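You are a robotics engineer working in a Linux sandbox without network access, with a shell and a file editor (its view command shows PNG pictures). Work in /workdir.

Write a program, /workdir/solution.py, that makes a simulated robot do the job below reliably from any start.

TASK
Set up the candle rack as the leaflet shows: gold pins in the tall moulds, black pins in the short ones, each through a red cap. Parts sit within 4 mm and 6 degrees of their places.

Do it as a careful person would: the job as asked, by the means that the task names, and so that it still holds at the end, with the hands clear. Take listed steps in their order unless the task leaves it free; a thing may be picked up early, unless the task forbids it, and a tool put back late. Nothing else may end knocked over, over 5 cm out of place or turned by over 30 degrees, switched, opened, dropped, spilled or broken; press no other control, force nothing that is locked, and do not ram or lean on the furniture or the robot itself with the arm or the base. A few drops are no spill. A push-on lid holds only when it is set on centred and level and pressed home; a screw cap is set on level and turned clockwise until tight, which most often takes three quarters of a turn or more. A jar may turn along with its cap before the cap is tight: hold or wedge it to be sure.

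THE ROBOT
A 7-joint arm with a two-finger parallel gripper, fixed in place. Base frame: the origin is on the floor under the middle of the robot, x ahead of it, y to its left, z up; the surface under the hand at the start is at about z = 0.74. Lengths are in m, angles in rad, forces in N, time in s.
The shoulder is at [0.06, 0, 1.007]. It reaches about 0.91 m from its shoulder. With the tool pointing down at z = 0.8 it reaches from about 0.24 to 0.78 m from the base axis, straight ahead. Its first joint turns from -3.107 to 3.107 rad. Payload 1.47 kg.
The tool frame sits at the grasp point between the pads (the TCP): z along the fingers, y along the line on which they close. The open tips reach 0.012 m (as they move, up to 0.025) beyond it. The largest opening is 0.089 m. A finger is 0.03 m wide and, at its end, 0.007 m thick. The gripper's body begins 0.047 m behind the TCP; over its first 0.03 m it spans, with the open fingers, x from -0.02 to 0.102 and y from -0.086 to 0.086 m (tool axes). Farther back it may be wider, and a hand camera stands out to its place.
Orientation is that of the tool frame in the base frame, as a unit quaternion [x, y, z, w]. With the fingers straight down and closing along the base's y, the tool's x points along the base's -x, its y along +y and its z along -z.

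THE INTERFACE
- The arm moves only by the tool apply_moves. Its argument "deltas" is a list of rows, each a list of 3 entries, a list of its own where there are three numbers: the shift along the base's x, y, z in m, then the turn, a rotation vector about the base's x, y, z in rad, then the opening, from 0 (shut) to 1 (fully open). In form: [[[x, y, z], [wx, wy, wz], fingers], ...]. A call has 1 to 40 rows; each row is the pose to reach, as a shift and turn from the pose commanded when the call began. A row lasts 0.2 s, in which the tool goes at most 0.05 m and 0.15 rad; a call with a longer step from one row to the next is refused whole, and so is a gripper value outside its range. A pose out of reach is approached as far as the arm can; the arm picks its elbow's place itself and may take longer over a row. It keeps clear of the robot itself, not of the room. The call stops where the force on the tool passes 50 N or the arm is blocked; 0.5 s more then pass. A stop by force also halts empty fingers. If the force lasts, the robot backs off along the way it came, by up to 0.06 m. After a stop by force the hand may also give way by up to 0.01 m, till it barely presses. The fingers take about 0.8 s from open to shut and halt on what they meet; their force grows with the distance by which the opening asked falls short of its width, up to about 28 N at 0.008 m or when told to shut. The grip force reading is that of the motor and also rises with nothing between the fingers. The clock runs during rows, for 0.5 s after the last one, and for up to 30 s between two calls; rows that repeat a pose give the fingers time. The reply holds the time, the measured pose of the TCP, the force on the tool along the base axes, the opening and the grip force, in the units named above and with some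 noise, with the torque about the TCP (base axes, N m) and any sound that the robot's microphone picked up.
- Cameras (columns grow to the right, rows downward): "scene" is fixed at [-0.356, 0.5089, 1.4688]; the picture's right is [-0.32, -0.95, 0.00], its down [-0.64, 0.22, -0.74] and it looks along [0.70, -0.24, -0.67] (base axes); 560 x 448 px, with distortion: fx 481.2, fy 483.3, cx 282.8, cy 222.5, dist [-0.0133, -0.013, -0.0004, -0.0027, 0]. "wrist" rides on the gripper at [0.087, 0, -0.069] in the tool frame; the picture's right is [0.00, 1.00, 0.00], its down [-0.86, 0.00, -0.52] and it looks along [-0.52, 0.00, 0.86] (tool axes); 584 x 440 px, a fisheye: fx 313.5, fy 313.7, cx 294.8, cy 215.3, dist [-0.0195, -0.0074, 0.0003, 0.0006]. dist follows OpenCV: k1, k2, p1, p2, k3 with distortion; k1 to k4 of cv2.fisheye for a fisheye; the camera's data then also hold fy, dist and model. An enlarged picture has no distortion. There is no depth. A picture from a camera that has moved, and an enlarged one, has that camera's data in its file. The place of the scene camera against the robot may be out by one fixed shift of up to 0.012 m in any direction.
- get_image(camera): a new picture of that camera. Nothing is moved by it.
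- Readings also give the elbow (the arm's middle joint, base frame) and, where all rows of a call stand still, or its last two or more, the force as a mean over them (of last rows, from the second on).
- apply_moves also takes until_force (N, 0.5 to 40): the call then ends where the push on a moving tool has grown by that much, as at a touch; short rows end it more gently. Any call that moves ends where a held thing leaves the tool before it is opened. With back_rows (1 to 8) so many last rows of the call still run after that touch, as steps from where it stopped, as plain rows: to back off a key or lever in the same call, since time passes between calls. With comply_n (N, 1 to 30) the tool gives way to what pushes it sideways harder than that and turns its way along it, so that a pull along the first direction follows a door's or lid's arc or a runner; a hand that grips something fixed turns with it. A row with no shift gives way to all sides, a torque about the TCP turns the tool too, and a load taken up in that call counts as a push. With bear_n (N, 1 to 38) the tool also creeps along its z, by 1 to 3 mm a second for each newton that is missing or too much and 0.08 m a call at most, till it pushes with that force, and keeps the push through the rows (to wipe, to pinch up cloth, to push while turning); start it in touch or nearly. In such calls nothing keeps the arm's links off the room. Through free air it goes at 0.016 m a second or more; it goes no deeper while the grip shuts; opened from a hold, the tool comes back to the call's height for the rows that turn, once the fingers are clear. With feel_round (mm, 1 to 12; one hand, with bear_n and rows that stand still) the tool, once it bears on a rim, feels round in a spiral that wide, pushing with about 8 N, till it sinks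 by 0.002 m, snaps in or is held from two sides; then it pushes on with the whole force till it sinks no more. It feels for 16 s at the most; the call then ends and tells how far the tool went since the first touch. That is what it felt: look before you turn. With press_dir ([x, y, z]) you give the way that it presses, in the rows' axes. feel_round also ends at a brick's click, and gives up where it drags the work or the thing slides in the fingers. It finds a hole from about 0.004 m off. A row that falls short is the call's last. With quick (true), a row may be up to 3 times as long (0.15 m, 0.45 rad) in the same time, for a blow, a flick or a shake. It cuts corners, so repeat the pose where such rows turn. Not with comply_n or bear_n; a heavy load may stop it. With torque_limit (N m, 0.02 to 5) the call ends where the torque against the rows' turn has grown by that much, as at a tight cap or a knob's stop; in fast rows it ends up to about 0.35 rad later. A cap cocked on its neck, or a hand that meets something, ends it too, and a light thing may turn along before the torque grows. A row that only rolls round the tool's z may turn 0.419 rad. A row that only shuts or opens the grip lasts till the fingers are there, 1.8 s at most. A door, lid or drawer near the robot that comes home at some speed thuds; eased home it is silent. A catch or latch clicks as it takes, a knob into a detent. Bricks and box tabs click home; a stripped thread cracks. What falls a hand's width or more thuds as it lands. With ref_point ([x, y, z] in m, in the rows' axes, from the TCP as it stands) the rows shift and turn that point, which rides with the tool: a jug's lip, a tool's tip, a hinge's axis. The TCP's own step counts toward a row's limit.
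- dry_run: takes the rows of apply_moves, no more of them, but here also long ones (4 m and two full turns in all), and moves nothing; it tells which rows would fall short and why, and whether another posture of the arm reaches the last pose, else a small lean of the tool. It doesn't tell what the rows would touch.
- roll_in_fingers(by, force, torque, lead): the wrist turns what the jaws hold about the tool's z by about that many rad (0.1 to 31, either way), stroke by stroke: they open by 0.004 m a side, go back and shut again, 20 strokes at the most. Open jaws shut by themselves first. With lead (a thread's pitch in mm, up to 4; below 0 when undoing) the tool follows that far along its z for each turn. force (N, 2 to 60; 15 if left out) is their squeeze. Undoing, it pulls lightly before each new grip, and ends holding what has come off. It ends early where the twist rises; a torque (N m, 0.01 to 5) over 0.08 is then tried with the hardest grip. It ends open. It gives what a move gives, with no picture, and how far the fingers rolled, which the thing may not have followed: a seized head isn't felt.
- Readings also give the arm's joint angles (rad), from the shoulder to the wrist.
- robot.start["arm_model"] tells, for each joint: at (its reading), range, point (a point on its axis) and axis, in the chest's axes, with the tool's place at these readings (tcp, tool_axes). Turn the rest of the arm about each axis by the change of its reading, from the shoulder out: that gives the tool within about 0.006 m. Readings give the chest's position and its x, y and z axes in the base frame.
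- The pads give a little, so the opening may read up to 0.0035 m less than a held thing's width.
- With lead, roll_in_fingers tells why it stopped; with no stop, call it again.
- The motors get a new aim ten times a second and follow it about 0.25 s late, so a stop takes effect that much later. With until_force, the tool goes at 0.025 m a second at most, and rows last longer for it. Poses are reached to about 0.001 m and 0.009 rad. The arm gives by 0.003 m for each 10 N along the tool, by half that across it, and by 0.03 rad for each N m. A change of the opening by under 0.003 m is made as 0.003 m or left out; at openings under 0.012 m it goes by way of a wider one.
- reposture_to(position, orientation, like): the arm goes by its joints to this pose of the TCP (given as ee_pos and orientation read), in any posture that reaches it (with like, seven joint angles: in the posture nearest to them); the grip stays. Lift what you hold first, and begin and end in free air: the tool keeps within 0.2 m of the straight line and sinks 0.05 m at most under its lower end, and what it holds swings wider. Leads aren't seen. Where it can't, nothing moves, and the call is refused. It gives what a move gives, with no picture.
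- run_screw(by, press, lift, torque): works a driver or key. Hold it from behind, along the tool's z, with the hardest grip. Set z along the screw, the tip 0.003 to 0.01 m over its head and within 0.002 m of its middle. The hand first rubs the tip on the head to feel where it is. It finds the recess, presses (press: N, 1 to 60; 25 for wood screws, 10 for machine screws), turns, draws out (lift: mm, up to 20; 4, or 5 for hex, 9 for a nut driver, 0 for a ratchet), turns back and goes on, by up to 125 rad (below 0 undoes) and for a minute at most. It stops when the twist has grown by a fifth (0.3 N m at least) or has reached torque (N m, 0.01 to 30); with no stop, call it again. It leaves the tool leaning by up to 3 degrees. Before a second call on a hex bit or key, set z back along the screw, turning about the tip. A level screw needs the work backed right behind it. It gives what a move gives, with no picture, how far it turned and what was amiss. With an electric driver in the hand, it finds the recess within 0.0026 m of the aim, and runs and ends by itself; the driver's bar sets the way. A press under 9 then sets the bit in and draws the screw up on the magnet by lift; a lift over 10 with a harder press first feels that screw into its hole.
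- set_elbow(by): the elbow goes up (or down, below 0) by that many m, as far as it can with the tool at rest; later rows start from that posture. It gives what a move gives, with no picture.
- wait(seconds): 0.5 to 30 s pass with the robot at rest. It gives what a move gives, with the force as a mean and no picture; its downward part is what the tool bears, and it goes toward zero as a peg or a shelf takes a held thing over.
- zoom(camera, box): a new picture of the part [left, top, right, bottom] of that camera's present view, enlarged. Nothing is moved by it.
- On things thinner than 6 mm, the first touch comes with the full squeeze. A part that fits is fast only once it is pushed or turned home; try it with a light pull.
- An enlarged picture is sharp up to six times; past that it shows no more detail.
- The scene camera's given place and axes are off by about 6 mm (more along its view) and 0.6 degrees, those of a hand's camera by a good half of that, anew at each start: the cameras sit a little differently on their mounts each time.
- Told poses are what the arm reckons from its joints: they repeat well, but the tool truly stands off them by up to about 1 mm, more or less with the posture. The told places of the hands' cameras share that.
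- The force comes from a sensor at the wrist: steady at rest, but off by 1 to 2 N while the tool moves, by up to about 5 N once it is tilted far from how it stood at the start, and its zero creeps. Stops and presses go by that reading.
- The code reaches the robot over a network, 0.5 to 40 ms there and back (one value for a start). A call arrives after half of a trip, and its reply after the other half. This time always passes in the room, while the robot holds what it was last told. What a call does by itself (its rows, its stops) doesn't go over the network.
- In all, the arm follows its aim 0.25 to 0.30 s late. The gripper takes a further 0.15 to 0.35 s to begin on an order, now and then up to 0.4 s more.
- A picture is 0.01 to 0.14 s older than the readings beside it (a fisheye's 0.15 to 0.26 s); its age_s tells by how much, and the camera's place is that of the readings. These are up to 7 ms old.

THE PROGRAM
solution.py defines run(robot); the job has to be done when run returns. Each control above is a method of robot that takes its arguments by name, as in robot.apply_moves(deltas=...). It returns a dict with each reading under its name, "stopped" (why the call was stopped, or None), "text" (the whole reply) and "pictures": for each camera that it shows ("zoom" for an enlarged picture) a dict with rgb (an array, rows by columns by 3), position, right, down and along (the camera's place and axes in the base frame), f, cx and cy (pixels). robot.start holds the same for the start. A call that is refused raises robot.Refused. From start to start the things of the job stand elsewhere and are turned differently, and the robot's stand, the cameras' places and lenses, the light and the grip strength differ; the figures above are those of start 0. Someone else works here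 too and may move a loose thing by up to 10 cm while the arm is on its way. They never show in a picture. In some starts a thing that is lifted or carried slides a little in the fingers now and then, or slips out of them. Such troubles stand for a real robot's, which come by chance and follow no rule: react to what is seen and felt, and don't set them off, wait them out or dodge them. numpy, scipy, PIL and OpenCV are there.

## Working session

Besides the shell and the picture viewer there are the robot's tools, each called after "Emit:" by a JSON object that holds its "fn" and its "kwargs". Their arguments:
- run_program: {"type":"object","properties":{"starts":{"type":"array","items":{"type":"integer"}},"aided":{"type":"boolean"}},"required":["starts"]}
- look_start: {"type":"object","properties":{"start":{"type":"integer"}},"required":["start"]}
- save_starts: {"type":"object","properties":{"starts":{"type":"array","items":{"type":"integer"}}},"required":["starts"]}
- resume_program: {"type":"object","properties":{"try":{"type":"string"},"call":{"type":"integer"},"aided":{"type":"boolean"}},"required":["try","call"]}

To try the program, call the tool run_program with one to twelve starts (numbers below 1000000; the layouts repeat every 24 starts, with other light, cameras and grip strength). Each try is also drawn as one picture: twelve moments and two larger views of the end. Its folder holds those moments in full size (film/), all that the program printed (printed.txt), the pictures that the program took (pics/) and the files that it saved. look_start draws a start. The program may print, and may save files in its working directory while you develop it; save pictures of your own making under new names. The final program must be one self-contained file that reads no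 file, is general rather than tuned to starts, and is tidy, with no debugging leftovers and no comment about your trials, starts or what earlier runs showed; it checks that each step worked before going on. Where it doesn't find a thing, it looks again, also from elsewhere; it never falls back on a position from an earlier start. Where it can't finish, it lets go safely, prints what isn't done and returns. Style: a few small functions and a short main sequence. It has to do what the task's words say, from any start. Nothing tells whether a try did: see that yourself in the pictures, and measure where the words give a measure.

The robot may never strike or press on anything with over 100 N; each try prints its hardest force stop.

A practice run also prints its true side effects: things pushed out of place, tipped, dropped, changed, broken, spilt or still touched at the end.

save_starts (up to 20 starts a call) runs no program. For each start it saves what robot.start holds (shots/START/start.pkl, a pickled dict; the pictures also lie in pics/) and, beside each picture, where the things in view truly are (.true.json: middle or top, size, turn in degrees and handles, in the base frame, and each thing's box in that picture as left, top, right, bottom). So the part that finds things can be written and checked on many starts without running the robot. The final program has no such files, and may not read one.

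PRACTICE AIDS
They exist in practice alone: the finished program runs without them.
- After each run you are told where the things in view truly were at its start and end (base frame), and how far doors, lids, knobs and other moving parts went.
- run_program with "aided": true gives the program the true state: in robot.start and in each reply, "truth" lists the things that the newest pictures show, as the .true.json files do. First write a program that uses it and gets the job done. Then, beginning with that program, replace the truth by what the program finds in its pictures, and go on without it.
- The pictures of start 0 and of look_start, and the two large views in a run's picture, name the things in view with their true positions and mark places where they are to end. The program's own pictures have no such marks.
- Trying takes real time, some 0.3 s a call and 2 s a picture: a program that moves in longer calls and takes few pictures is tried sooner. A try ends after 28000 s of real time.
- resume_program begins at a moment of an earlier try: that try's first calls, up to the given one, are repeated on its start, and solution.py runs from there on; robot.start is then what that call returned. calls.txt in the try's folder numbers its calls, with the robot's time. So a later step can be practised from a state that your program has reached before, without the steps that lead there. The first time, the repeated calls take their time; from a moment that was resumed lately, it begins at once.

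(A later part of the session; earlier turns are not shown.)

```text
truly, at the start (base frame, m): candle rack middle [0.581, 0.012, 0.775], turned 88.0 degrees; hole plate middle [0.381, -0.04, 0.758], turned -90.0 degrees; tall candle mould middle [0.497, 0.187, 0.795], turned -74.0 degrees; long wick pin middle [0.588, -0.447, 0.805], turned -19.0 degrees; centring cap middle [0.402, 0.237, 0.746], turned -122.0 degrees; tall candle mould middle [0.401, 0.146, 0.795], turned -167.0 degrees; long wick pin middle [0.411, -0.227, 0.805], turned -37.0 degrees; centring cap middle [0.541, 0.266, 0.746], turned 101.0 degrees; tall candle mould middle [0.613, 0.199, 0.795], turned -13.0 degrees; long wick pin middle [0.701, -0.155, 0.805], turned -28.0 degrees; centring cap middle [0.414, 0.34, 0.746], turned 175.0 degrees; short candle mould middle [0.608, 0.347, 0.776], turned 33.0 degrees; short wick pin middle [0.405, -0.526, 0.786], turned -133.0 degrees; centring cap middle [0.304, -0.236, 0.746], turned 129.0 degrees; short candle mould middle [0.515, 0.376, 0.776], turned 33.0 degrees; short wick pin middle [0.4, -0.308, 0.786], turned 55.0 degrees
truly, at the end (base frame, m): candle rack middle [0.581, 0.012, 0.775], turned 88.0 degrees; hole plate middle [0.381, -0.04, 0.758], turned -90.0 degrees; tall candle mould middle [0.497, 0.187, 0.795], turned -74.0 degrees; long wick pin middle [0.588, -0.447, 0.805], turned -19.0 degrees; centring cap middle [0.402, 0.237, 0.746], turned -122.0 degrees; tall candle mould middle [0.401, 0.146, 0.795], turned -167.0 degrees; long wick pin middle [0.411, -0.227, 0.805], turned -37.0 degrees; centring cap middle [0.541, 0.266, 0.746], turned 101.0 degrees; tall candle mould middle [0.613, 0.199, 0.795], turned -13.0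 degrees; long wick pin middle [0.701, -0.155, 0.805], turned -28.0 degrees; centring cap middle [0.414, 0.34, 0.746], turned 175.0 degrees; short candle mould middle [0.608, 0.347, 0.776], turned 33.0 degrees; short wick pin middle [0.405, -0.526, 0.786], turned -133.0 degrees; centring cap middle [0.304, -0.236, 0.746], turned 129.0 degrees; short candle mould middle [0.515, 0.376, 0.776], turned 33.0 degrees; short wick pin middle [0.4, -0.308, 0.786], turned 55.0 degrees
 F [-0.7, 0.0, -0.3] w 0.0887 0.2 None [] 0.67
[-0.04, -0.347, 0.054, 2.487, 0.021, 1.0, -0.923]
zoom [144, 65, 444, 365] 1.62 times; it has an f, cx and cy of its own {'position': array([0.4684, 0.0742, 1.0016]), 'right': array([ 7.976e-01, -6.031e-01,  4.000e-04]), 'down': array([-0.5162, -0.6824,  0.5174]), 'along': array([-0.3118, -0.4129, -0.8557]), 'f': 506.4, 'cx': 293.8, 'cy': 292.6, 'age_s': 0.208, 'rgb': (584, 584, 3)} 1.03
go [0.3567 0.0175 0.9425] err [-0.71 -0.22 -0.43] [ 0.     -0.0072 -0.001 ] t 27.7 F [0.1, 0.2, 0.0] w 0.0887 0.0 None [] 0.62
[0.14, -0.595, -0.073, 2.648, -0.047, 1.08, -1.869]
zoom [144, 64, 444, 364] 1.61 times; it has an f, cx and cy of its own {'position': array([0.3223, 0.0962, 1.0097]), 'right': array([0.9211, 0.3891, 0.0057]), 'down': array([ 0.3297, -0.7879,  0.5201]), 'along': array([ 0.2068, -0.4773, -0.854 ]), 'f': 505.6, 'cx': 293.8, 'cy': 294.8, 'age_s': 0.204, 'rgb': (584, 584, 3)} 0.67
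go [ 0.4327 -0.0464  0.9254] err [0.27 0.05 0.21] [ 0.0057 -0.0044  0.0019] t 32.4 F [0.0, 0.1, -0.1] w 0.0887 0.2 None [] 0.97
[-0.272, -0.271, 0.14, 2.443, 0.054, 0.963, -0.049]
zoom [145, 65, 445, 365] 1.62 times; it has an f, cx and cy of its own {'position': array([ 0.5182, -0.0577,  0.9935]), 'right': array([-0.1187, -0.9929, -0.0059]), 'down': array([-0.8517,  0.0989,  0.5146]), 'along': array([-0.5105,  0.066 , -0.8574]), 'f': 506.4, 'cx': 291.3, 'cy': 292.6, 'age_s': 0.215, 'rgb': (584, 584, 3)} 0.71
go [ 0.4033 -0.0928  0.934 ] err [-0.49 -0.03  0.04] [ 0.0017 -0.0011 -0.001 ] t 35.8 F [0.2, 0.2, -0.1] w 0.0887 0.1 None [] 0.63
[-0.459, -0.354, 0.183, 2.491, 0.077, 1.004, 0.841]
zoom [144, 64, 444, 364] 1.61 times; it has an f, cx and cy of its own {'position': array([ 0.4365, -0.1727,  1.0012]), 'right': array([-9.206e-01, -3.906e-01,  1.000e-04]), 'down': array([-0.334 ,  0.7874,  0.5182]), 'along': array([-0.2024,  0.4769, -0.8552]), 'f': 505.6, 'cx': 293.8, 'cy': 294.8, 'age_s': 0.211, 'rgb': (584, 584, 3)} 0.86
go [ 0.3433 -0.0898  0.9425] err [ 0.37 -0.2  -0.23] [ 0.0054  0.0027 -0.0031] t 39.1 F [0.1, -0.2, 0.2] w 0.0887 0.0 None [] 0.65
[-0.67, -0.611, 0.326, 2.63, 0.209, 1.11, 1.724]
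zoom [144, 64, 444, 364] 1.61 times; it has an f, cx and cy of its own {'position': array([ 0.292 , -0.1597,  1.0099]), 'right': array([-0.7965,  0.6046,  0.0051]), 'down': array([0.5194, 0.6798, 0.5178]), 'along': array([ 0.3096,  0.4151, -0.8554]), 'f': 505.6, 'cx': 293.8, 'cy': 294.8, 'age_s': 0.207, 'rgb': (584, 584, 3)} 0.72

start 8: the program ran to its end; ended at 41 s after 30 calls; force stops 0; side effects: none; picture: runs/008_start8/film.png
truly, at the start (base frame, m): candle rack middle [0.506, 0.293, 0.775], turned -45.0 degrees; hole plate middle [0.429, 0.144, 0.758], turned -44.0 degrees; tall candle mould middle [0.267, 0.402, 0.795], turned 145.0 degrees; long wick pin middle [0.618, 0.129, 0.805], turned -55.0 degrees; centring cap middle [0.176, 0.65, 0.746], turned 11.0 degrees; tall candle mould middle [0.383, 0.563, 0.795], turned 82.0 degrees; long wick pin middle [0.754, 0.177, 0.805], turned 90.0 degrees; centring cap middle [0.127, 0.369, 0.746], turned -134.0 degrees; tall candle mould middle [0.237, 0.31, 0.795], turned 79.0 degrees; long wick pin middle [0.739, -0.002, 0.805], turned -30.0 degrees; centring cap middle [0.106, 0.483, 0.746], turned 127.0 degrees; short candle mould middle [0.351, 0.388, 0.776], turned 130.0 degrees; short wick pin middle [0.714, -0.089, 0.786], turned 132.0 degrees; centring cap middle [0.577, 0.41, 0.746], turned 49.0 degrees; short candle mould middle [-0.004, 0.42, 0.776], turned -69.0 degrees; short wick pin middle [0.579, -0.102, 0.786], turned 93.0 degrees
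truly, at the end (base frame, m): candle rack middle [0.506, 0.293, 0.775], turned -45.0 degrees; hole plate middle [0.429, 0.144, 0.758], turned -44.0 degrees; tall candle mould middle [0.267, 0.402, 0.795], turned 145.0 degrees; long wick pin middle [0.618, 0.129, 0.805], turned -55.0 degrees; tall candle mould middle [0.383, 0.563, 0.795], turned 82.0 degrees; long wick pin middle [0.754, 0.177, 0.805], turned 90.0 degrees; centring cap middle [0.127, 0.369, 0.746], turned -134.0 degrees; tall candle mould middle [0.237, 0.31, 0.795], turned 79.0 degrees; long wick pin middle [0.739, -0.002, 0.805], turned -30.0 degrees; centring cap middle [0.106, 0.483, 0.746], turned 127.0 degrees; short candle mould middle [0.351, 0.388, 0.776], turned 130.0 degrees; short wick pin middle [0.714, -0.089, 0.786], turned 132.0 degrees; centring cap middle [0.577, 0.41, 0.746], turned 49.0 degrees; short candle mould middle [-0.004, 0.42, 0.776], turned -69.0 degrees; short wick pin middle [0.579, -0.102, 0.786], turned 93.0 degrees; centring cap middle [0.601, 0.022, 0.746], turned 59.0 degrees
     -0.0014] t 24.9 F [0.0, 0.1, -0.1] w 0.0888 0.0 None [] 0.73
[0.613, -0.103, -0.119, 2.251, -0.014, 0.99, -0.915]
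zoom [145, 65, 445, 365] 1.62 times; it has an f, cx and cy of its own {'position': array([0.4512, 0.2869, 1.0028]), 'right': array([ 9.881e-01, -1.534e-01, -4.000e-04]), 'down': array([-0.1311, -0.8457,  0.5172]), 'along': array([-0.0797, -0.5111, -0.8559]), 'f': 506.4, 'cx': 291.3, 'cy': 292.6, 'age_s': 0.229, 'rgb': (584, 584, 3)} 0.96
go [0.3803 0.183  0.9425] err [-0.06 -0.32  0.17] [0.0025 0.0012 0.0006] t 28.4 F [0.1, 0.2, 0.0] w 0.0888 0.0 None [] 0.67
[0.742, -0.319, -0.211, 2.431, -0.073, 1.023, -1.887]
zoom [144, 65, 444, 365] 1.62 times; it has an f, cx and cy of its own {'position': array([0.3131, 0.2369, 1.0113]), 'right': array([0.6243, 0.7812, 0.0012]), 'down': array([ 0.6698, -0.5359,  0.514 ]), 'along': array([ 0.4023, -0.32  , -0.8578]), 'f': 506.4, 'cx': 293.8, 'cy': 292.6, 'age_s': 0.214, 'rgb': (584, 584, 3)} 0.89
go [0.4776 0.163  0.9254] err [-0.46  0.05  0.01] [ 0.0043 -0.0012  0.0019] t 33.3 F [0.1, 0.0, -0.2] w 0.0888 0.1 None [] 1.13
[0.492, -0.026, -0.12, 2.197, 0.0, 0.969, -0.002]
zoom [145, 65, 445, 365] 1.62 times; it has an f, cx and cy of its own {'position': array([0.5582, 0.1944, 0.9941]), 'right': array([ 0.3661, -0.9306, -0.0033]), 'down': array([-0.7969, -0.3152,  0.5153]), 'along': array([-0.4806, -0.186 , -0.8569]), 'f': 506.4, 'cx': 291.3, 'cy': 292.6, 'age_s': 0.23, 'rgb': (584, 584, 3)} 0.79
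go [0.4737 0.1082 0.934 ] err [ 0.28 -0.2  -0.06] [0.0025 0.0012 0.0006] t 36.8 F [-0.1, 0.1, -0.3] w 0.0888 0.1 None [] 0.65
[0.393, -0.098, -0.134, 2.248, -0.014, 0.993, 0.939]
zoom [144, 64, 444, 364] 1.61 times; it has an f, cx and cy of its own {'position': array([0.5425, 0.0544, 1.0021]), 'right': array([-0.6226, -0.7825,  0.0014]), 'down': array([-0.6678,  0.5322,  0.5205]), 'along': array([-0.408 ,  0.3232, -0.8539]), 'f': 505.6, 'cx': 293.8, 'cy': 294.8, 'age_s': 0.224, 'rgb': (584, 584, 3)} 0.73
go [0.4196 0.0823 0.9425] err [-0.48  0.32 -0.13] [ 0.0002  0.0028 -0.0014] t 40.3 F [-0.1, 0.1, -0.1] w 0.0888 0.0 None [] 0.63
[0.316, -0.312, -0.086, 2.429, -0.03, 1.025, 1.972]
zoom [143, 64, 443, 364] 1.61 times; it has an f, cx and cy of its own {'position': array([ 0.4067, -0.0027,  1.011 ]), 'right': array([-0.9886,  0.15  ,  0.0032]), 'down': array([0.13  , 0.8458, 0.5174]), 'along': array([ 0.0749,  0.5119, -0.8557]), 'f': 505.6, 'cx': 296.0, 'cy': 294.8, 'age_s': 0.208, 'rgb': (584, 584, 3)} 0.93

start 9: the program ran to its end; ended at 42 s after 30 calls; force stops 0; side effects: none; picture: runs/008_start9/film.png
truly, at the start (base frame, m): candle rack middle [0.456, -0.139, 0.775], turned -92.0 degrees; hole plate middle [0.279, -0.086, 0.758], turned -94.0 degrees; tall candle mould middle [0.606, 0.134, 0.795], turned 118.0 degrees; long wick pin middle [0.214, -0.378, 0.805], turned 16.0 degrees; centring cap middle [0.386, 0.117, 0.746], turned 160.0 degrees; tall candle mould middle [0.474, 0.165, 0.795], turned 46.0 degrees; long wick pin middle [0.435, -0.546, 0.805], turned 5.0 degrees; centring cap middle [0.361, 0.343, 0.746], turned -174.0 degrees; tall candle mould middle [0.526, 0.247, 0.795], turned -27.0 degrees; long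 wick pin middle [0.43, -0.377, 0.805], turned 3.0 degrees; centring cap middle [0.257, 0.23, 0.746], turned 39.0 degrees; short candle mould middle [0.224, 0.347, 0.776], turned -65.0 degrees; short wick pin middle [0.448, -0.432, 0.786], turned -96.0 degrees; centring cap middle [0.323, -0.322, 0.746], turned -141.0 degrees; short candle mould middle [0.501, 0.077, 0.776], turned 55.0 degrees; short wick pin middle [0.26, -0.62, 0.786], turned 164.0 degrees
truly, at the end (base frame, m): candle rack middle [0.456, -0.139, 0.775], turned -92.0 degrees; hole plate middle [0.279, -0.086, 0.758], turned -94.0 degrees; tall candle mould middle [0.606, 0.134, 0.795], turned 118.0 degrees; long wick pin middle [0.214, -0.378, 0.805], turned 16.0 degrees; centring cap middle [0.386, 0.117, 0.746], turned 160.0 degrees; tall candle mould middle [0.474, 0.165, 0.795], turned 46.0 degrees; long wick pin middle [0.435, -0.546, 0.805], turned 5.0 degrees; tall candle mould middle [0.526, 0.247, 0.795], turned -27.0 degrees; long wick pin middle [0.43, -0.377, 0.805], turned 3.0 degrees; centring cap middle [0.257, 0.23, 0.746], turned 39.0 degrees; short candle mould middle [0.224, 0.347, 0.776], turned -65.0 degrees; short wick pin middle [0.448, -0.432, 0.786], turned -96.0 degrees; centring cap middle [0.323, -0.322, 0.746], turned -141.0 degrees; short candle mould middle [0.501, 0.077, 0.776], turned 55.0 degrees; short wick pin middle [0.26, -0.62, 0.786], turned 164.0 degrees; centring cap middle [0.562, -0.451, 0.746], turned -70.0 degrees
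1, 0.0] w 0.0887 0.1 None [] 0.76
[0.068, -0.721, -0.232, 2.735, -0.173, 1.115, -0.707]
zoom [143, 66, 443, 366] 1.61 times; it has an f, cx and cy of its own {'position': array([0.3914, 0.0039, 1.003 ]), 'right': array([ 0.6249, -0.7807,  0.0065]), 'down': array([-0.6716, -0.5333,  0.5144]), 'along': array([-0.3981, -0.3258, -0.8576]), 'f': 505.6, 'cx': 296.1, 'cy': 290.1, 'age_s': 0.183, 'rgb': (584, 584, 3)} 0.83
go [ 0.2697 -0.0243  0.9425] err [-0.01 -0.14 -0.43] [-0.0043  0.0011 -0.0008] t 28.8 F [0.2, -0.2, -0.1] w 0.0887 0.0 None [] 0.67
[0.307, -1.045, -0.346, 2.834, -0.311, 1.339, -1.515]
zoom [145, 64, 445, 364] 1.61 times; it has an f, cx and cy of its own {'position': array([0.2564, 0.0613, 1.0104]), 'right': array([ 9.891e-01,  1.472e-01, -2.000e-04]), 'down': array([ 0.1257, -0.844 ,  0.5215]), 'along': array([ 0.0766, -0.5158, -0.8533]), 'f': 505.9, 'cx': 291.4, 'cy': 294.8, 'age_s': 0.186, 'rgb': (584, 584, 3)} 0.76
go [ 0.3275 -0.1051  0.9254] err [-0.52  0.25  0.11] [ 0.0039 -0.0007  0.0041] t 33.6 F [0.1, 0.2, -0.1] w 0.0887 0.0 None [] 1.09
[-0.251, -0.611, -0.117, 2.705, -0.073, 1.045, 0.061]
zoom [145, 64, 445, 364] 1.61 times; it has an f, cx and cy of its own {'position': array([ 0.4075, -0.1366,  0.9941]), 'right': array([-0.3625, -0.932 , -0.0032]), 'down': array([-0.7989,  0.309 ,  0.516 ]), 'along': array([-0.4799,  0.1896, -0.8566]), 'f': 505.9, 'cx': 291.4, 'cy': 294.8, 'age_s': 0.195, 'rgb': (584, 584, 3)} 0.97
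go [ 0.2875 -0.1426  0.934 ] err [ 0.07 -0.55 -0.16] [0.0011 0.0043 0.0007] t 37.0 F [0.2, -0.1, 0.1] w 0.0887 0.0 None [] 0.64
[-0.559, -0.693, -0.002, 2.731, -0.002, 1.107, 0.86]
zoom [143, 65, 443, 365] 1.61 times; it has an f, cx and cy of its own {'position': array([ 0.3007, -0.2291,  1.0023]), 'right': array([-0.9885, -0.1514,  0.0026]), 'down': array([-0.1282,  0.846 ,  0.5176]), 'along': array([-0.0806,  0.5113, -0.8556]), 'f': 505.6, 'cx': 296.0, 'cy': 292.6, 'age_s': 0.175, 'rgb': (584, 584, 3)} 0.76
go [ 0.2302 -0.1249  0.9425] err [-0.78  0.62  0.07] [-0.0057 -0.002  -0.0023] t 40.7 F [0.2, -0.1, 0.0] w 0.0887 0.1 None [] 0.83
[-0.354, -1.021, -0.229, 2.843, -0.206, 1.307, 2.047]
zoom [145, 65, 445, 365] 1.62 times; it has an f, cx and cy of its own {'position': array([ 0.1614, -0.1783,  1.0119]), 'right': array([-0.6228,  0.7823, -0.0063]), 'down': array([0.6684, 0.5364, 0.5152]), 'along': array([ 0.4064,  0.3167, -0.857 ]), 'f': 506.4, 'cx': 291.3, 'cy': 292.6, 'age_s': 0.167, 'rgb': (584, 584, 3)} 0.85

start 10: the program ran to its end; ended at 41 s after 30 calls; force stops 0; side effects: none; picture: runs/008_start10/film.png
truly, at the start (base frame, m): candle rack middle [0.515, 0.334, 0.775], turned -46.0 degrees; hole plate middle [0.383, 0.194, 0.758], turned -36.0 degrees; tall candle mould middle [0.11, 0.329, 0.795], turned 179.0 degrees; long wick pin middle [0.701, 0.208, 0.805], turned 0.0 degrees; centring cap middle [0.255, 0.5, 0.746], turned 85.0 degrees; tall candle mould middle [0.021, 0.442, 0.795], turned -176.0 degrees; long wick pin middle [0.581, 0.109, 0.805], turned 10.0 degrees; centring cap middle [0.352, 0.465, 0.746], turned 36.0 degrees; tall candle mould middle [0.182, 0.374, 0.795], turned 117.0 degrees;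 long wick pin middle [0.707, -0.019, 0.805], turned 156.0 degrees; centring cap middle [0.209, 0.6, 0.746], turned 104.0 degrees; short candle mould middle [0.2, 0.27, 0.776], turned -56.0 degrees; short wick pin middle [0.673, -0.106, 0.786], turned -44.0 degrees; centring cap middle [0.742, -0.138, 0.746], turned -33.0 degrees; short candle mould middle [0.297, 0.374, 0.776], turned 124.0 degrees; short wick pin middle [0.839, -0.022, 0.786], turned -112.0 degrees
truly, at the end (base frame, m): candle rack middle [0.515, 0.334, 0.775], turned -46.0 degrees; hole plate middle [0.383, 0.194, 0.758], turned -36.0 degrees; tall candle mould middle [0.11, 0.329, 0.795], turned 179.0 degrees; long wick pin middle [0.701, 0.208, 0.805], turned 0.0 degrees; centring cap middle [0.255, 0.5, 0.746], turned 85.0 degrees; tall candle mould middle [0.021, 0.442, 0.795], turned -176.0 degrees; long wick pin middle [0.581, 0.109, 0.805], turned 10.0 degrees; centring cap middle [0.352, 0.465, 0.746], turned 36.0 degrees; tall candle mould middle [0.182, 0.374, 0.795], turned 117.0 degrees; long wick pin middle [0.707, -0.019, 0.805], turned 156.0 degrees; centring cap middle [0.209, 0.6, 0.746], turned 104.0 degrees; short candle mould middle [0.2, 0.27, 0.776], turned -56.0 degrees; short wick pin middle [0.673, -0.106, 0.786], turned -44.0 degrees; short candle mould middle [0.297, 0.374, 0.776], turned 124.0 degrees; short wick pin middle [0.839, -0.022, 0.786], turned -112.0 degrees; centring cap middle [0.851, 0.089, 0.746], turned -113.0 degrees
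     -0.0031] t 24.6 F [-0.1, -0.4, -0.1] w 0.0888 0.1 None [] 0.73
[0.668, -0.168, -0.005, 2.321, 0.002, 0.984, -0.92]
zoom [145, 66, 445, 366] 1.61 times; it has an f, cx and cy of its own {'position': array([0.3798, 0.3382, 1.0029]), 'right': array([9.999e-01, 1.090e-02, 1.000e-04]), 'down': array([ 0.0093, -0.8582,  0.5132]), 'along': array([ 0.0057, -0.5132, -0.8583]), 'f': 506.3, 'cx': 291.4, 'cy': 290.1, 'age_s': 0.218, 'rgb': (584, 584, 3)} 1.18
go [0.3284 0.2243 0.9425] err [0.5  0.02 0.27] [ 0.0019 -0.0005 -0.0011] t 28.0 F [0.2, -0.1, -0.3] w 0.0888 0.1 None [] 0.6
[0.791, -0.38, -0.089, 2.489, -0.037, 1.031, -1.906]
zoom [144, 64, 444, 364] 1.61 times; it has an f, cx and cy of its own {'position': array([0.2531, 0.267 , 1.0115]), 'right': array([0.4886, 0.8725, 0.002 ]), 'down': array([ 0.7468, -0.4194,  0.5161]), 'along': array([ 0.4511, -0.2507, -0.8566]), 'f': 505.6, 'cx': 293.8, 'cy': 294.8, 'age_s': 0.197, 'rgb': (584, 584, 3)} 0.78
go [0.4277 0.2208 0.9254] err [-0.19 -0.54  0.31] [-0.0035  0.0052 -0.0005] t 32.9 F [0.1, -0.4, -0.4] w 0.0888 0.0 None [] 0.95
[0.492, -0.084, 0.047, 2.258, 0.005, 0.972, -0.005]
zoom [144, 63, 444, 363] 1.61 times; it has an f, cx and cy of its own {'position': array([0.5015, 0.2654, 0.9938]), 'right': array([ 0.5151, -0.8571, -0.0009]), 'down': array([-0.7308, -0.4397,  0.522 ]), 'along': array([-0.4478, -0.2682, -0.853 ]), 'f': 504.9, 'cx': 293.8, 'cy': 297.2, 'age_s': 0.206, 'rgb': (584, 584, 3)} 0.99
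go [0.4331 0.1662 0.934 ] err [-0.3  -0.22  0.04] [-0.0005 -0.0019  0.0033] t 36.3 F [0.4, -0.4, -0.4] w 0.0888 0.1 None [] 0.6
[0.37, -0.164, 0.049, 2.318, 0.009, 0.988, 0.915]
zoom [143, 65, 443, 365] 1.61 times; it has an f, cx and cy of its own {'position': array([0.5087, 0.1246, 1.0025]), 'right': array([-0.4813, -0.8766,  0.001 ]), 'down': array([-0.7501,  0.4124,  0.517 ]), 'along': array([-0.4535,  0.2482, -0.856 ]), 'f': 505.6, 'cx': 296.0, 'cy': 292.6, 'age_s': 0.218, 'rgb': (584, 584, 3)} 1.15
go [0.3841 0.1316 0.9425] err [ 0.42  0.03 -0.03] [-0.0014 -0.0071 -0.0017] t 39.7 F [0.2, -0.2, -0.2] w 0.0888 0.1 None [] 0.64
[0.271, -0.384, 0.108, 2.492, 0.042, 1.026, 1.904]
zoom [146, 65, 446, 365] 1.61 times; it has an f, cx and cy of its own {'position': array([0.3855, 0.0451, 1.0112]), 'right': array([-0.9998, -0.0157, -0.0059]), 'down': array([-0.0165,  0.8567,  0.5155]), 'along': array([-0.0031,  0.5155, -0.8569]), 'f': 506.1, 'cx': 289.0, 'cy': 292.6, 'age_s': 0.197, 'rgb': (584, 584, 3)} 1.18

start 11: the program ran to its end; ended at 42 s after 30 calls; force stops 0; side effects: none; picture: runs/008_start11/film.png
truly, at the start (base frame, m): candle rack middle [0.503, 0.361, 0.775], turned -62.0 degrees; hole plate middle [0.317, 0.238, 0.758], turned -47.0 degrees; tall candle mould middle [0.385, 0.552, 0.795], turned -134.0 degrees; long wick pin middle [0.612, -0.044, 0.805], turned -52.0 degrees; centring cap middle [0.295, 0.462, 0.746], turned 95.0 degrees; tall candle mould middle [0.242, 0.404, 0.795], turned 39.0 degrees; long wick pin middle [0.683, 0.025, 0.805], turned -127.0 degrees; centring cap middle [-0.012, 0.551, 0.746], turned 131.0 degrees; tall candle mould middle [0.107, 0.413, 0.795], turned 166.0 degrees; long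 wick pin middle [0.705, 0.105, 0.805], turned -122.0 degrees; centring cap middle [0.268, 0.623, 0.746], turned -79.0 degrees; short candle mould middle [0.218, 0.523, 0.776], turned -42.0 degrees; short wick pin middle [0.5, -0.028, 0.786], turned -180.0 degrees; centring cap middle [0.721, -0.047, 0.746], turned 145.0 degrees; short candle mould middle [0.145, 0.343, 0.776], turned 168.0 degrees; short wick pin middle [0.518, 0.125, 0.786], turned 119.0 degrees
truly, at the end (base frame, m): candle rack middle [0.503, 0.361, 0.775], turned -62.0 degrees; hole plate middle [0.317, 0.238, 0.758], turned -47.0 degrees; tall candle mould middle [0.385, 0.552, 0.795], turned -134.0 degrees; long wick pin middle [0.612, -0.044, 0.805], turned -52.0 degrees; centring cap middle [0.295, 0.462, 0.746], turned 95.0 degrees; tall candle mould middle [0.242, 0.404, 0.795], turned 39.0 degrees; long wick pin middle [0.683, 0.025, 0.805], turned -127.0 degrees; centring cap middle [-0.012, 0.551, 0.746], turned 131.0 degrees; tall candle mould middle [0.107, 0.413, 0.795], turned 166.0 degrees; long wick pin middle [0.705, 0.105, 0.805], turned -122.0 degrees; centring cap middle [0.268, 0.623, 0.746], turned -79.0 degrees; short candle mould middle [0.218, 0.523, 0.776], turned -42.0 degrees; short wick pin middle [0.5, -0.028, 0.786], turned -180.0 degrees; centring cap middle [0.721, -0.047, 0.746], turned 145.0 degrees; short candle mould middle [0.145, 0.343, 0.776], turned 168.0 degrees; short wick pin middle [0.518, 0.125, 0.786], turned 119.0 degrees
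25 -0.0031 -0.0009] t 25.7 F [0.2, -0.1, 0.0] w 0.0888 0.1 None [] 0.75
[0.463, -0.278, 0.396, 2.405, 0.122, 0.997, -1.012]
zoom [144, 64, 444, 364] 1.61 times; it has an f, cx and cy of its own {'position': array([0.2844, 0.3808, 1.0007]), 'right': array([0.9757, 0.219 , 0.0018]), 'down': array([ 0.186 , -0.8329,  0.5211]), 'along': array([ 0.1156, -0.5082, -0.8535]), 'f': 505.6, 'cx': 293.8, 'cy': 294.8, 'age_s': 0.179, 'rgb': (584, 584, 3)} 0.93
go [0.2574 0.2565 0.9425] err [ 0.25  0.14 -0.03] [ 0.0026  0.0037 -0.0009] t 29.1 F [0.2, 0.3, -0.1] w 0.0888 0.1 None [] 0.67
[0.682, -0.489, 0.211, 2.564, 0.117, 1.061, -2.026]
zoom [144, 66, 444, 366] 1.61 times; it has an f, cx and cy of its own {'position': array([0.1734, 0.2833, 1.01  ]), 'right': array([ 0.2982,  0.9545, -0.0013]), 'down': array([ 0.8192, -0.2552,  0.5136]), 'along': array([ 0.4899, -0.1542, -0.858 ]), 'f': 506.1, 'cx': 293.8, 'cy': 290.1, 'age_s': 0.181, 'rgb': (584, 584, 3)} 1.01
go [0.3552 0.2734 0.9254] err [-0.15  0.68  0.61] [0.003  0.0033 0.0021] t 33.8 F [0.0, 0.3, -0.1] w 0.0888 0.0 None [] 1.09
[0.276, -0.194, 0.454, 2.351, 0.108, 0.967, -0.089]
zoom [146, 65, 446, 365] 1.61 times; it has an f, cx and cy of its own {'position': array([0.4206, 0.3346, 0.9931]), 'right': array([ 0.6814, -0.7319, -0.0035]), 'down': array([-0.6249, -0.5843,  0.5178]), 'along': array([-0.3811, -0.3506, -0.8555]), 'f': 506.1, 'cx': 289.0, 'cy': 292.6, 'age_s': 0.189, 'rgb': (584, 584, 3)} 0.9
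go [0.3717 0.2211 0.934 ] err [ 0.18 -0.66 -0.36] [-0.0014  0.0043 -0.0009] t 37.2 F [0.5, 0.1, 0.2] w 0.0888 0.0 None [] 0.69
[0.058, -0.293, 0.527, 2.4, 0.175, 1.005, 0.773]
zoom [143, 65, 443, 365] 1.61 times; it has an f, cx and cy of its own {'position': array([0.4573, 0.1946, 1.0006]), 'right': array([-0.2958, -0.9553,  0.0029]), 'down': array([-0.816 ,  0.2542,  0.5192]), 'along': array([-0.4967,  0.1512, -0.8547]), 'f': 505.6, 'cx': 296.0, 'cy': 292.6, 'age_s': 0.177, 'rgb': (584, 584, 3)} 0.95
go [0.3308 0.1771 0.9425] err [-0.03 -0.12 -0.23] [-0.0025 -0.0031 -0.0052] t 40.6 F [0.4, 0.3, 0.0] w 0.0888 0.0 None [] 0.64
[-0.07, -0.578, 0.586, 2.553, 0.342, 1.108, 1.632]
zoom [145, 65, 445, 365] 1.62 times; it has an f, cx and cy of its own {'position': array([0.3505, 0.0908, 1.0099]), 'right': array([-9.759e-01, -2.182e-01, -5.000e-04]), 'down': array([-0.1875,  0.8372,  0.5138]), 'along': array([-0.1116,  0.5015, -0.8579]), 'f': 506.4, 'cx': 291.3, 'cy': 292.6, 'age_s': 0.179, 'rgb': (584, 584, 3)} 0.86
```

```bash
cd /workdir && ls -la && ls dev runs && cat probelib.py && cat dev/geo.py
```

```text
total 6088
drwxr-xr-x  7 agent agent    4096 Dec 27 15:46 .
drwxr-xr-x 22 root  root     4096 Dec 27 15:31 ..
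drwxr-xr-x  2 agent agent    4096 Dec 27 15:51 dev
-rw-r--r--  1 agent agent     883 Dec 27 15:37 lay.py
-rw-r--r--  1 agent agent 2637981 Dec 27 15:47 m.png
-rw-r--r--  1 agent agent 2209581 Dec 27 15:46 m2.png
-rw-r--r--  1 agent agent 1332307 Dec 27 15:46 m3.png
-rw-r--r--  1 agent agent     617 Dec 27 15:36 mont.py
drwxr-xr-x  2 agent agent    4096 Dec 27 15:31 pics
-rw-r--r--  1 agent agent    2274 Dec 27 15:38 probelib.py
drwxr-xr-x 21 agent agent    4096 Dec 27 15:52 runs
drwxr-xr-x 14 agent agent    4096 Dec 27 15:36 shots
-rw-r--r--  1 agent agent    3298 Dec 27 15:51 solution.py
drwxr-xr-x  3 agent agent    4096 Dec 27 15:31 start0
dev:
az.py
g1.py
g2.py
geo.py
he0.json

runs:
002_start1
003_start0
004_start0
005_start0
006_start0
007_start0
007_start4
008_start0
008_start1
008_start10
008_start11
008_start2
008_start3
008_start4
008_start5
008_start6
008_start7
008_start8
008_start9
import numpy as np, time
from scipy.spatial.transform import Rotation as Rot
def tool(yaw,tilt=0.0):
    # yaw: heading of camera's view; tilt: fingers lean toward heading
    R0=np.array([[-1,0,0],[0,1,0],[0,0,-1.]])
    return Rot.from_euler('z',yaw).as_matrix()@Rot.from_euler('y',-tilt).as_matrix()@R0
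class Arm:
    def __init__(s,robot):
        s.r=robot; s.last=robot.start; s.g=1.0
    @property
    def p(s): return np.array(s.last['ee_pos'])
    @property
    def R(s): return Rot.from_quat(s.last['orientation']).as_matrix()
    def go(s,p=None,R=None,g=None,step=0.04,hold=1,verbose=True,**kw):
        p=s.p if p is None else np.array(p,float); R=s.R if R is None else R
        if g is not None: s.g=g
        d=p-s.p; w=Rot.from_matrix(R@s.R.T).as_rotvec()
        n=max(1,int(np.ceil(max(np.linalg.norm(d)/step,np.linalg.norm(w)/0.14))))
        n=min(n,40-hold)
        rows=[[list(d*k/n),list(w*k/n),s.g] for k in range(1,n+1)]
        rows+= [rows[-1]]*hold
        t=time.time()
        s.last=s.r.apply_moves(deltas=rows,**kw)
        if verbose:
            print('go',np.round(p,4),'err',np.round((s.p-p)*1000,2),np.round(Rot.from_matrix(s.R@R.T).as_rotvec(),4),'t',s.last['t'],'F',s.last['force'],'w',s.last['width'],s.last['finger_force'],s.last['stopped'],list(s.last.get('pictures',{})),round(time.time()-t,2))
        return s.last
    def cam(s):
        R=s.R; C=s.p+R@np.array([0.087,0,-0.069])
        return C,R@np.array([0,1,0.]),R@np.array([-0.857,0,-0.5153]),R@np.array([-0.5153,0,0.857])
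    def px(s,P):
        C,r,d,a=s.cam(); v=np.array(P)-C; x,y,z=v@r,v@d,v@a
        th=np.arctan2(np.hypot(x,y),z); k=th*(1-0.0195*th**2-0.0074*th**4)/max(np.hypot(x,y),1e-9)
        return 294.8+313.5*x*k,215.3+313.7*y*k
    def zoom(s,P,half):
        u,v=s.px(P); box=[int(max(0,u-half)),int(max(0,v-half)),int(min(584,u+half)),int(min(440,v+half))]
        t=time.time()
        z=s.r.zoom(camera='wrist',box=box); pic=z['pictures']['zoom']
        print('zoom',box,z['text'],{a:(b if a!='rgb' else b.shape) for a,b in pic.items()},round(time.time()-t,2))
        return pic
    def view(s,P,yaw,dist,tilt=0.0):
        R=tool(yaw,tilt); C=np.array(P)-dist*(R@np.array([-0.5153,0,0.857]))
        return s.go(C-R@np.array([0.087,0,-0.069]),R)
import numpy as np, cv2, json, glob
from scipy.spatial.transform import Rotation as Rot
from scipy.optimize import least_squares
def load(f):
    d=json.load(open(f.replace('.png','.json'))); d['rgb']=cv2.imread(f)[:,:,::-1].copy(); return d
class V:
    def __init__(s,d):
        s.d=d; s.img=cv2.GaussianBlur(d['rgb'].astype(np.float32),(0,0),0.7)
        s.R=Rot.from_matrix(np.array([d['right'],d['down'],d['along']]).T).as_matrix(); s.C=np.array(d['position'])
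    def proj(s,P,he=np.zeros(6)):
        R=s.R@Rot.from_rotvec(he[3:]).as_matrix(); C=s.C+s.R@he[:3]
        q=(P-C)@R; d=s.d
        if d.get('model')=='fisheye':
            r=np.hypot(q[...,0],q[...,1])+1e-12; th=np.arctan2(r,q[...,2]); k=d['dist']
            m=th*(1+k[0]*th**2+k[1]*th**4+k[2]*th**6+k[3]*th**8)/r
        else: m=1/q[...,2]
        return np.stack([d['cx']+d['f']*q[...,0]*m,d['cy']+d.get('fy',d['f'])*q[...,1]*m],-1)
    def edges(s,uv,n,reach):
        S=np.arange(-reach-2,reach+2.1,0.5); t=np.stack([-n[:,1],n[:,0]],1)
        prof=0
        for k in(-1.5,0,1.5):
            p=(uv[:,None]+S[None,:,None]*n[:,None]+k*t[:,None]).astype(np.float32)
            prof=prof+cv2.remap(s.img,p[...,0],p[...,1],cv2.INTER_LINEAR)/3
        g=np.linalg.norm(prof[:,2:]-prof[:,:-2],axis=-1); S=S[1:-1]
        pk=(g[:,1:-1]>=g[:,:-2])&(g[:,1:-1]>g[:,2:])
        sc=g[:,1:-1]*pk*np.exp(-0.5*(S[1:-1]/reach)**2)
        i=sc.argmax(1)+1; r=np.arange(len(i)); a,b,c=g[r,i-1],g[r,i],g[r,i+1]
        off=S[i]+0.5*0.5*(a-c)/np.minimum(a-2*b+c,-1e-6)
        h,w=s.img.shape[:2]
        ok=(sc.max(1)>2.5)&(uv[:,0]>3)&(uv[:,0]<w-4)&(uv[:,1]>3)&(uv[:,1]<h-4)
        return off,ok
def circle(c,r,n=40):
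    a=np.arange(n)*2*np.pi/n; o=np.stack([np.cos(a),np.sin(a),0*a],1)
    return np.array(c)+r*o,np.stack([-np.sin(a),np.cos(a),0*a],1),o
def line(a,b,n=20):
    a,b=np.array(a,float),np.array(b,float); s=np.linspace(0.06,0.94,n)[:,None]
    return a+(b-a)*s,np.tile((b-a)/np.linalg.norm(b-a),(n,1))
def place(P,x,y,z,yaw): return P@Rot.from_euler('z',yaw).as_matrix().T+[x,y,z]
def bundle(views,model,x0,free,reaches,draw=None,prior=None):
    x=dict(x0)
    def he(x): return np.array([x['h%d'%i] for i in range(6)])
    for reach in reaches:
        M=[]
        for k,v in enumerate(views):
            P,T,vis=model(x,v,k); uv=v.proj(P,he(x)); t=v.proj(P+1e-4*T,he(x))-uv; t/=np.linalg.norm(t,axis=1)[:,None]+1e-12
            n=np.stack([t[:,1],-t[:,0]],1); off,ok=v.edges(uv,n,reach); M.append((uv+off[:,None]*n,n,ok&vis))
        def res(z,split=False):
            y=dict(x); y.update({k:x[k]+a*1e-3 for k,a in zip(free,z)})
            r=[(((v.proj(model(y,v,k)[0],he(y))-m[0])*m[1]).sum(1))[m[2]] for k,(v,m) in enumerate(zip(views,M))]
            return r if split else np.concatenate(r)
        s=least_squares(res,np.zeros(len(free)),loss='cauchy',f_scale=max(0.3,reach/6),max_nfev=15)
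        rs=res(s.x,True)
        x.update({k:x[k]+a*1e-3 for k,a in zip(free,s.x)})
    print('median res',[round(float(np.median(abs(r))),2) for r in rs])
    print({k:round(x[k]*1000,2) for k in free})
    if draw:
        ims=[]
        for k,v in enumerate(views):
            im=cv2.resize(v.d['rgb'][:,:,::-1],None,fx=2,fy=2,interpolation=cv2.INTER_CUBIC); P,T,vis=model(x,v,k)
            for p in v.proj(P,he(x))[vis]: cv2.circle(im,(int((p[0]*2+0.5)*16),int((p[1]*2+0.5)*16)),20,(255,0,255),-1,cv2.LINE_AA,4)
            ims.append(im)
        import sys; sys.path.insert(0,'/workdir'); from mont import mont
        mont(ims,draw,min(len(ims),3),0.6 if len(ims)>2 else 0.8)
    return x
```

```bash
cd /workdir && cat solution.py && cat dev/az.py && ls runs/008_start0 runs/008_start0/pics && cat mont.py
```

```text
import numpy as np, time
from scipy.spatial.transform import Rotation as Rot
def tool(yaw,tilt=0.0):
    # yaw: heading of camera's view; tilt: fingers lean toward heading
    R0=np.array([[-1,0,0],[0,1,0],[0,0,-1.]])
    return Rot.from_euler('z',yaw).as_matrix()@Rot.from_euler('y',-tilt).as_matrix()@R0
class Arm:
    def __init__(s,robot):
        s.r=robot; s.last=robot.start; s.g=1.0
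    @property
    def p(s): return np.array(s.last['ee_pos'])
    @property
    def R(s): return Rot.from_quat(s.last['orientation']).as_matrix()
    def go(s,p=None,R=None,g=None,step=0.04,hold=1,verbose=True,**kw):
        p=s.p if p is None else np.array(p,float); R=s.R if R is None else R
        if g is not None: s.g=g
        d=p-s.p; w=Rot.from_matrix(R@s.R.T).as_rotvec()
        n=max(1,int(np.ceil(max(np.linalg.norm(d)/step,np.linalg.norm(w)/0.14))))
        n=min(n,40-hold)
        rows=[[list(d*k/n),list(w*k/n),s.g] for k in range(1,n+1)]
        rows+= [rows[-1]]*hold
        t=time.time()
        s.last=s.r.apply_moves(deltas=rows,**kw)
        if verbose:
            print('go',np.round(p,4),'err',np.round((s.p-p)*1000,2),np.round(Rot.from_matrix(s.R@R.T).as_rotvec(),4),'t',s.last['t'],'F',s.last['force'],'w',s.last['width'],s.last['finger_force'],s.last['stopped'],list(s.last.get('pictures',{})),round(time.time()-t,2))
        return s.last
    def cam(s):
        R=s.R; C=s.p+R@np.array([0.087,0,-0.069])
        return C,R@np.array([0,1,0.]),R@np.array([-0.857,0,-0.5153]),R@np.array([-0.5153,0,0.857])
    def px(s,P):
        C,r,d,a=s.cam(); v=np.array(P)-C; x,y,z=v@r,v@d,v@a
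        th=np.arctan2(np.hypot(x,y),z); k=th*(1-0.0195*th**2-0.0074*th**4)/max(np.hypot(x,y),1e-9)
        return 294.8+313.5*x*k,215.3+313.7*y*k
    def zoom(s,P,half):
        u,v=s.px(P); box=[int(max(0,u-half)),int(max(0,v-half)),int(min(584,u+half)),int(min(440,v+half))]
        t=time.time()
        z=s.r.zoom(camera='wrist',box=box); pic=z['pictures']['zoom']
        print('zoom',box,z['text'],{a:(b if a!='rgb' else b.shape) for a,b in pic.items()},round(time.time()-t,2))
        return pic
    def view(s,P,yaw,dist,tilt=0.0):
        R=tool(yaw,tilt); C=np.array(P)-dist*(R@np.array([-0.5153,0,0.857]))
        return s.go(C-R@np.array([0.087,0,-0.069]),R)
def run(robot):
    a=Arm(robot)
    T={t['name']:t for t in robot.start['truth']}
    P=np.array(T['hole plate']['centre'])+[0,0,0.005]
    K=np.array(T['candle rack']['centre']); az0=np.radians((T['candle rack']['yaw']+180)%180-90)
    first=True
    for d in (-62,-31,0,31,62):
        az=az0+np.radians(d); p=[0.06+0.52*np.cos(az),0.52*np.sin(az),1.07]; R=tool(az+np.pi,np.radians(-22))
        if first:
            a.last=robot.reposture_to(position=p,orientation=list(Rot.from_matrix(R).as_quat()),like=[az,0,0,1.8,0,1.0,0]); first=False; print(a.last['joint angles'])
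        a.go(p,R,hold=3); print(a.last['joint angles'])
        robot.get_image(camera='wrist')
    az=np.arctan2(P[1],P[0]-0.06)
    a.go([0.06+0.45*np.cos(az),0.45*np.sin(az),1.05],tool(az+np.pi))
    for d,dist,tilt in [(0,0.3,-25),(60,0.28,0),(120,0.29,0),(0,0.27,0),(-60,0.28,0),(-120,0.29,0)]:
        a.view(P,az+np.pi+np.radians(d),dist,np.radians(tilt)); a.last=robot.wait(seconds=0.5); print(a.last['joint angles'])
        a.zoom(P,150)
import json,pickle,numpy as np,cv2
for s in range(12):
    T={}
    for c in ['scene','wrist']:
        for t in json.load(open(f'shots/{s}/pics/000_{c}.true.json'))['things']: T[(t['name'],tuple(t['centre']))]=t
    az=[np.degrees(np.arctan2(t['centre'][1],t['centre'][0]-0.06)) for t in T.values()]
    c=pickle.load(open(f'shots/{s}/start.pkl','rb'))['pictures']['scene']
    A=np.radians(np.arange(-130,131,5)); R=np.arange(0.3,0.75,0.02)
    P=np.stack([0.06+R[None]*np.cos(A[:,None]),R[None]*np.sin(A[:,None]),np.full((len(A),len(R)),0.74)],-1)-c['position']
    z=P@c['along']; u=c['cx']+c['f']*(P@c['right'])/z; v=c['cy']+c['f']*(P@c['down'])/z
    im=cv2.remap(c['rgb'].astype(np.float32),u.astype(np.float32),v.astype(np.float32),cv2.INTER_LINEAR)
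    teal=(np.minimum(im[...,1],im[...,2])-im[...,0])/(im.sum(-1)+1)>0.04
    ok=teal.mean(1)>0.2
    print(s,round(min(az)),round(az[0]),round(max(az)),'mat',np.degrees(A[ok]).min().round(),np.degrees(A[ok]).max().round(),np.median(im[teal],0))
runs/008_start0:
calls.txt
film
film.png
pics
printed.txt
solution.py

runs/008_start0/pics:
000_scene.json
000_scene.png
000_wrist.json
000_wrist.png
003_wrist.json
003_wrist.png
006_wrist.json
006_wrist.png
008_wrist.json
008_wrist.png
011_wrist.json
011_wrist.png
013_wrist.json
013_wrist.png
018_zoom.json
018_zoom.png
022_zoom.json
022_zoom.png
025_zoom.json
025_zoom.png
029_zoom.json
029_zoom.png
032_zoom.json
032_zoom.png
036_zoom.json
036_zoom.png
import sys,cv2,numpy as np
def mont(files,out,cols=3,scale=1.0):
    ims=[cv2.imread(f) if isinstance(f,str) else f for f in files]
    ims=[cv2.resize(i,None,fx=scale,fy=scale,interpolation=cv2.INTER_AREA if scale<1 else cv2.INTER_CUBIC) for i in ims]
    h=max(i.shape[0] for i in ims); w=max(i.shape[1] for i in ims)
    rows=(len(ims)+cols-1)//cols
    M=np.zeros((rows*h,cols*w,3),np.uint8)
    for k,i in enumerate(ims):
        r,c=divmod(k,cols); M[r*h:r*h+i.shape[0],c*w:c*w+i.shape[1]]=i
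    cv2.imwrite(out,M)
if __name__=='__main__':
    mont(sys.argv[4:],sys.argv[1],int(sys.argv[2]),float(sys.argv[3]))
```

```bash
cd /workdir && python3 mont.py m.png 3 1 runs/008_start0/pics/0{03,06,08,11,13}_wrist.png runs/008_start0/pics/000_scene.png && python3 mont.py m2.png 3 0.8 runs/008_start0/pics/*_zoom.png
```

```text
(no output)
```

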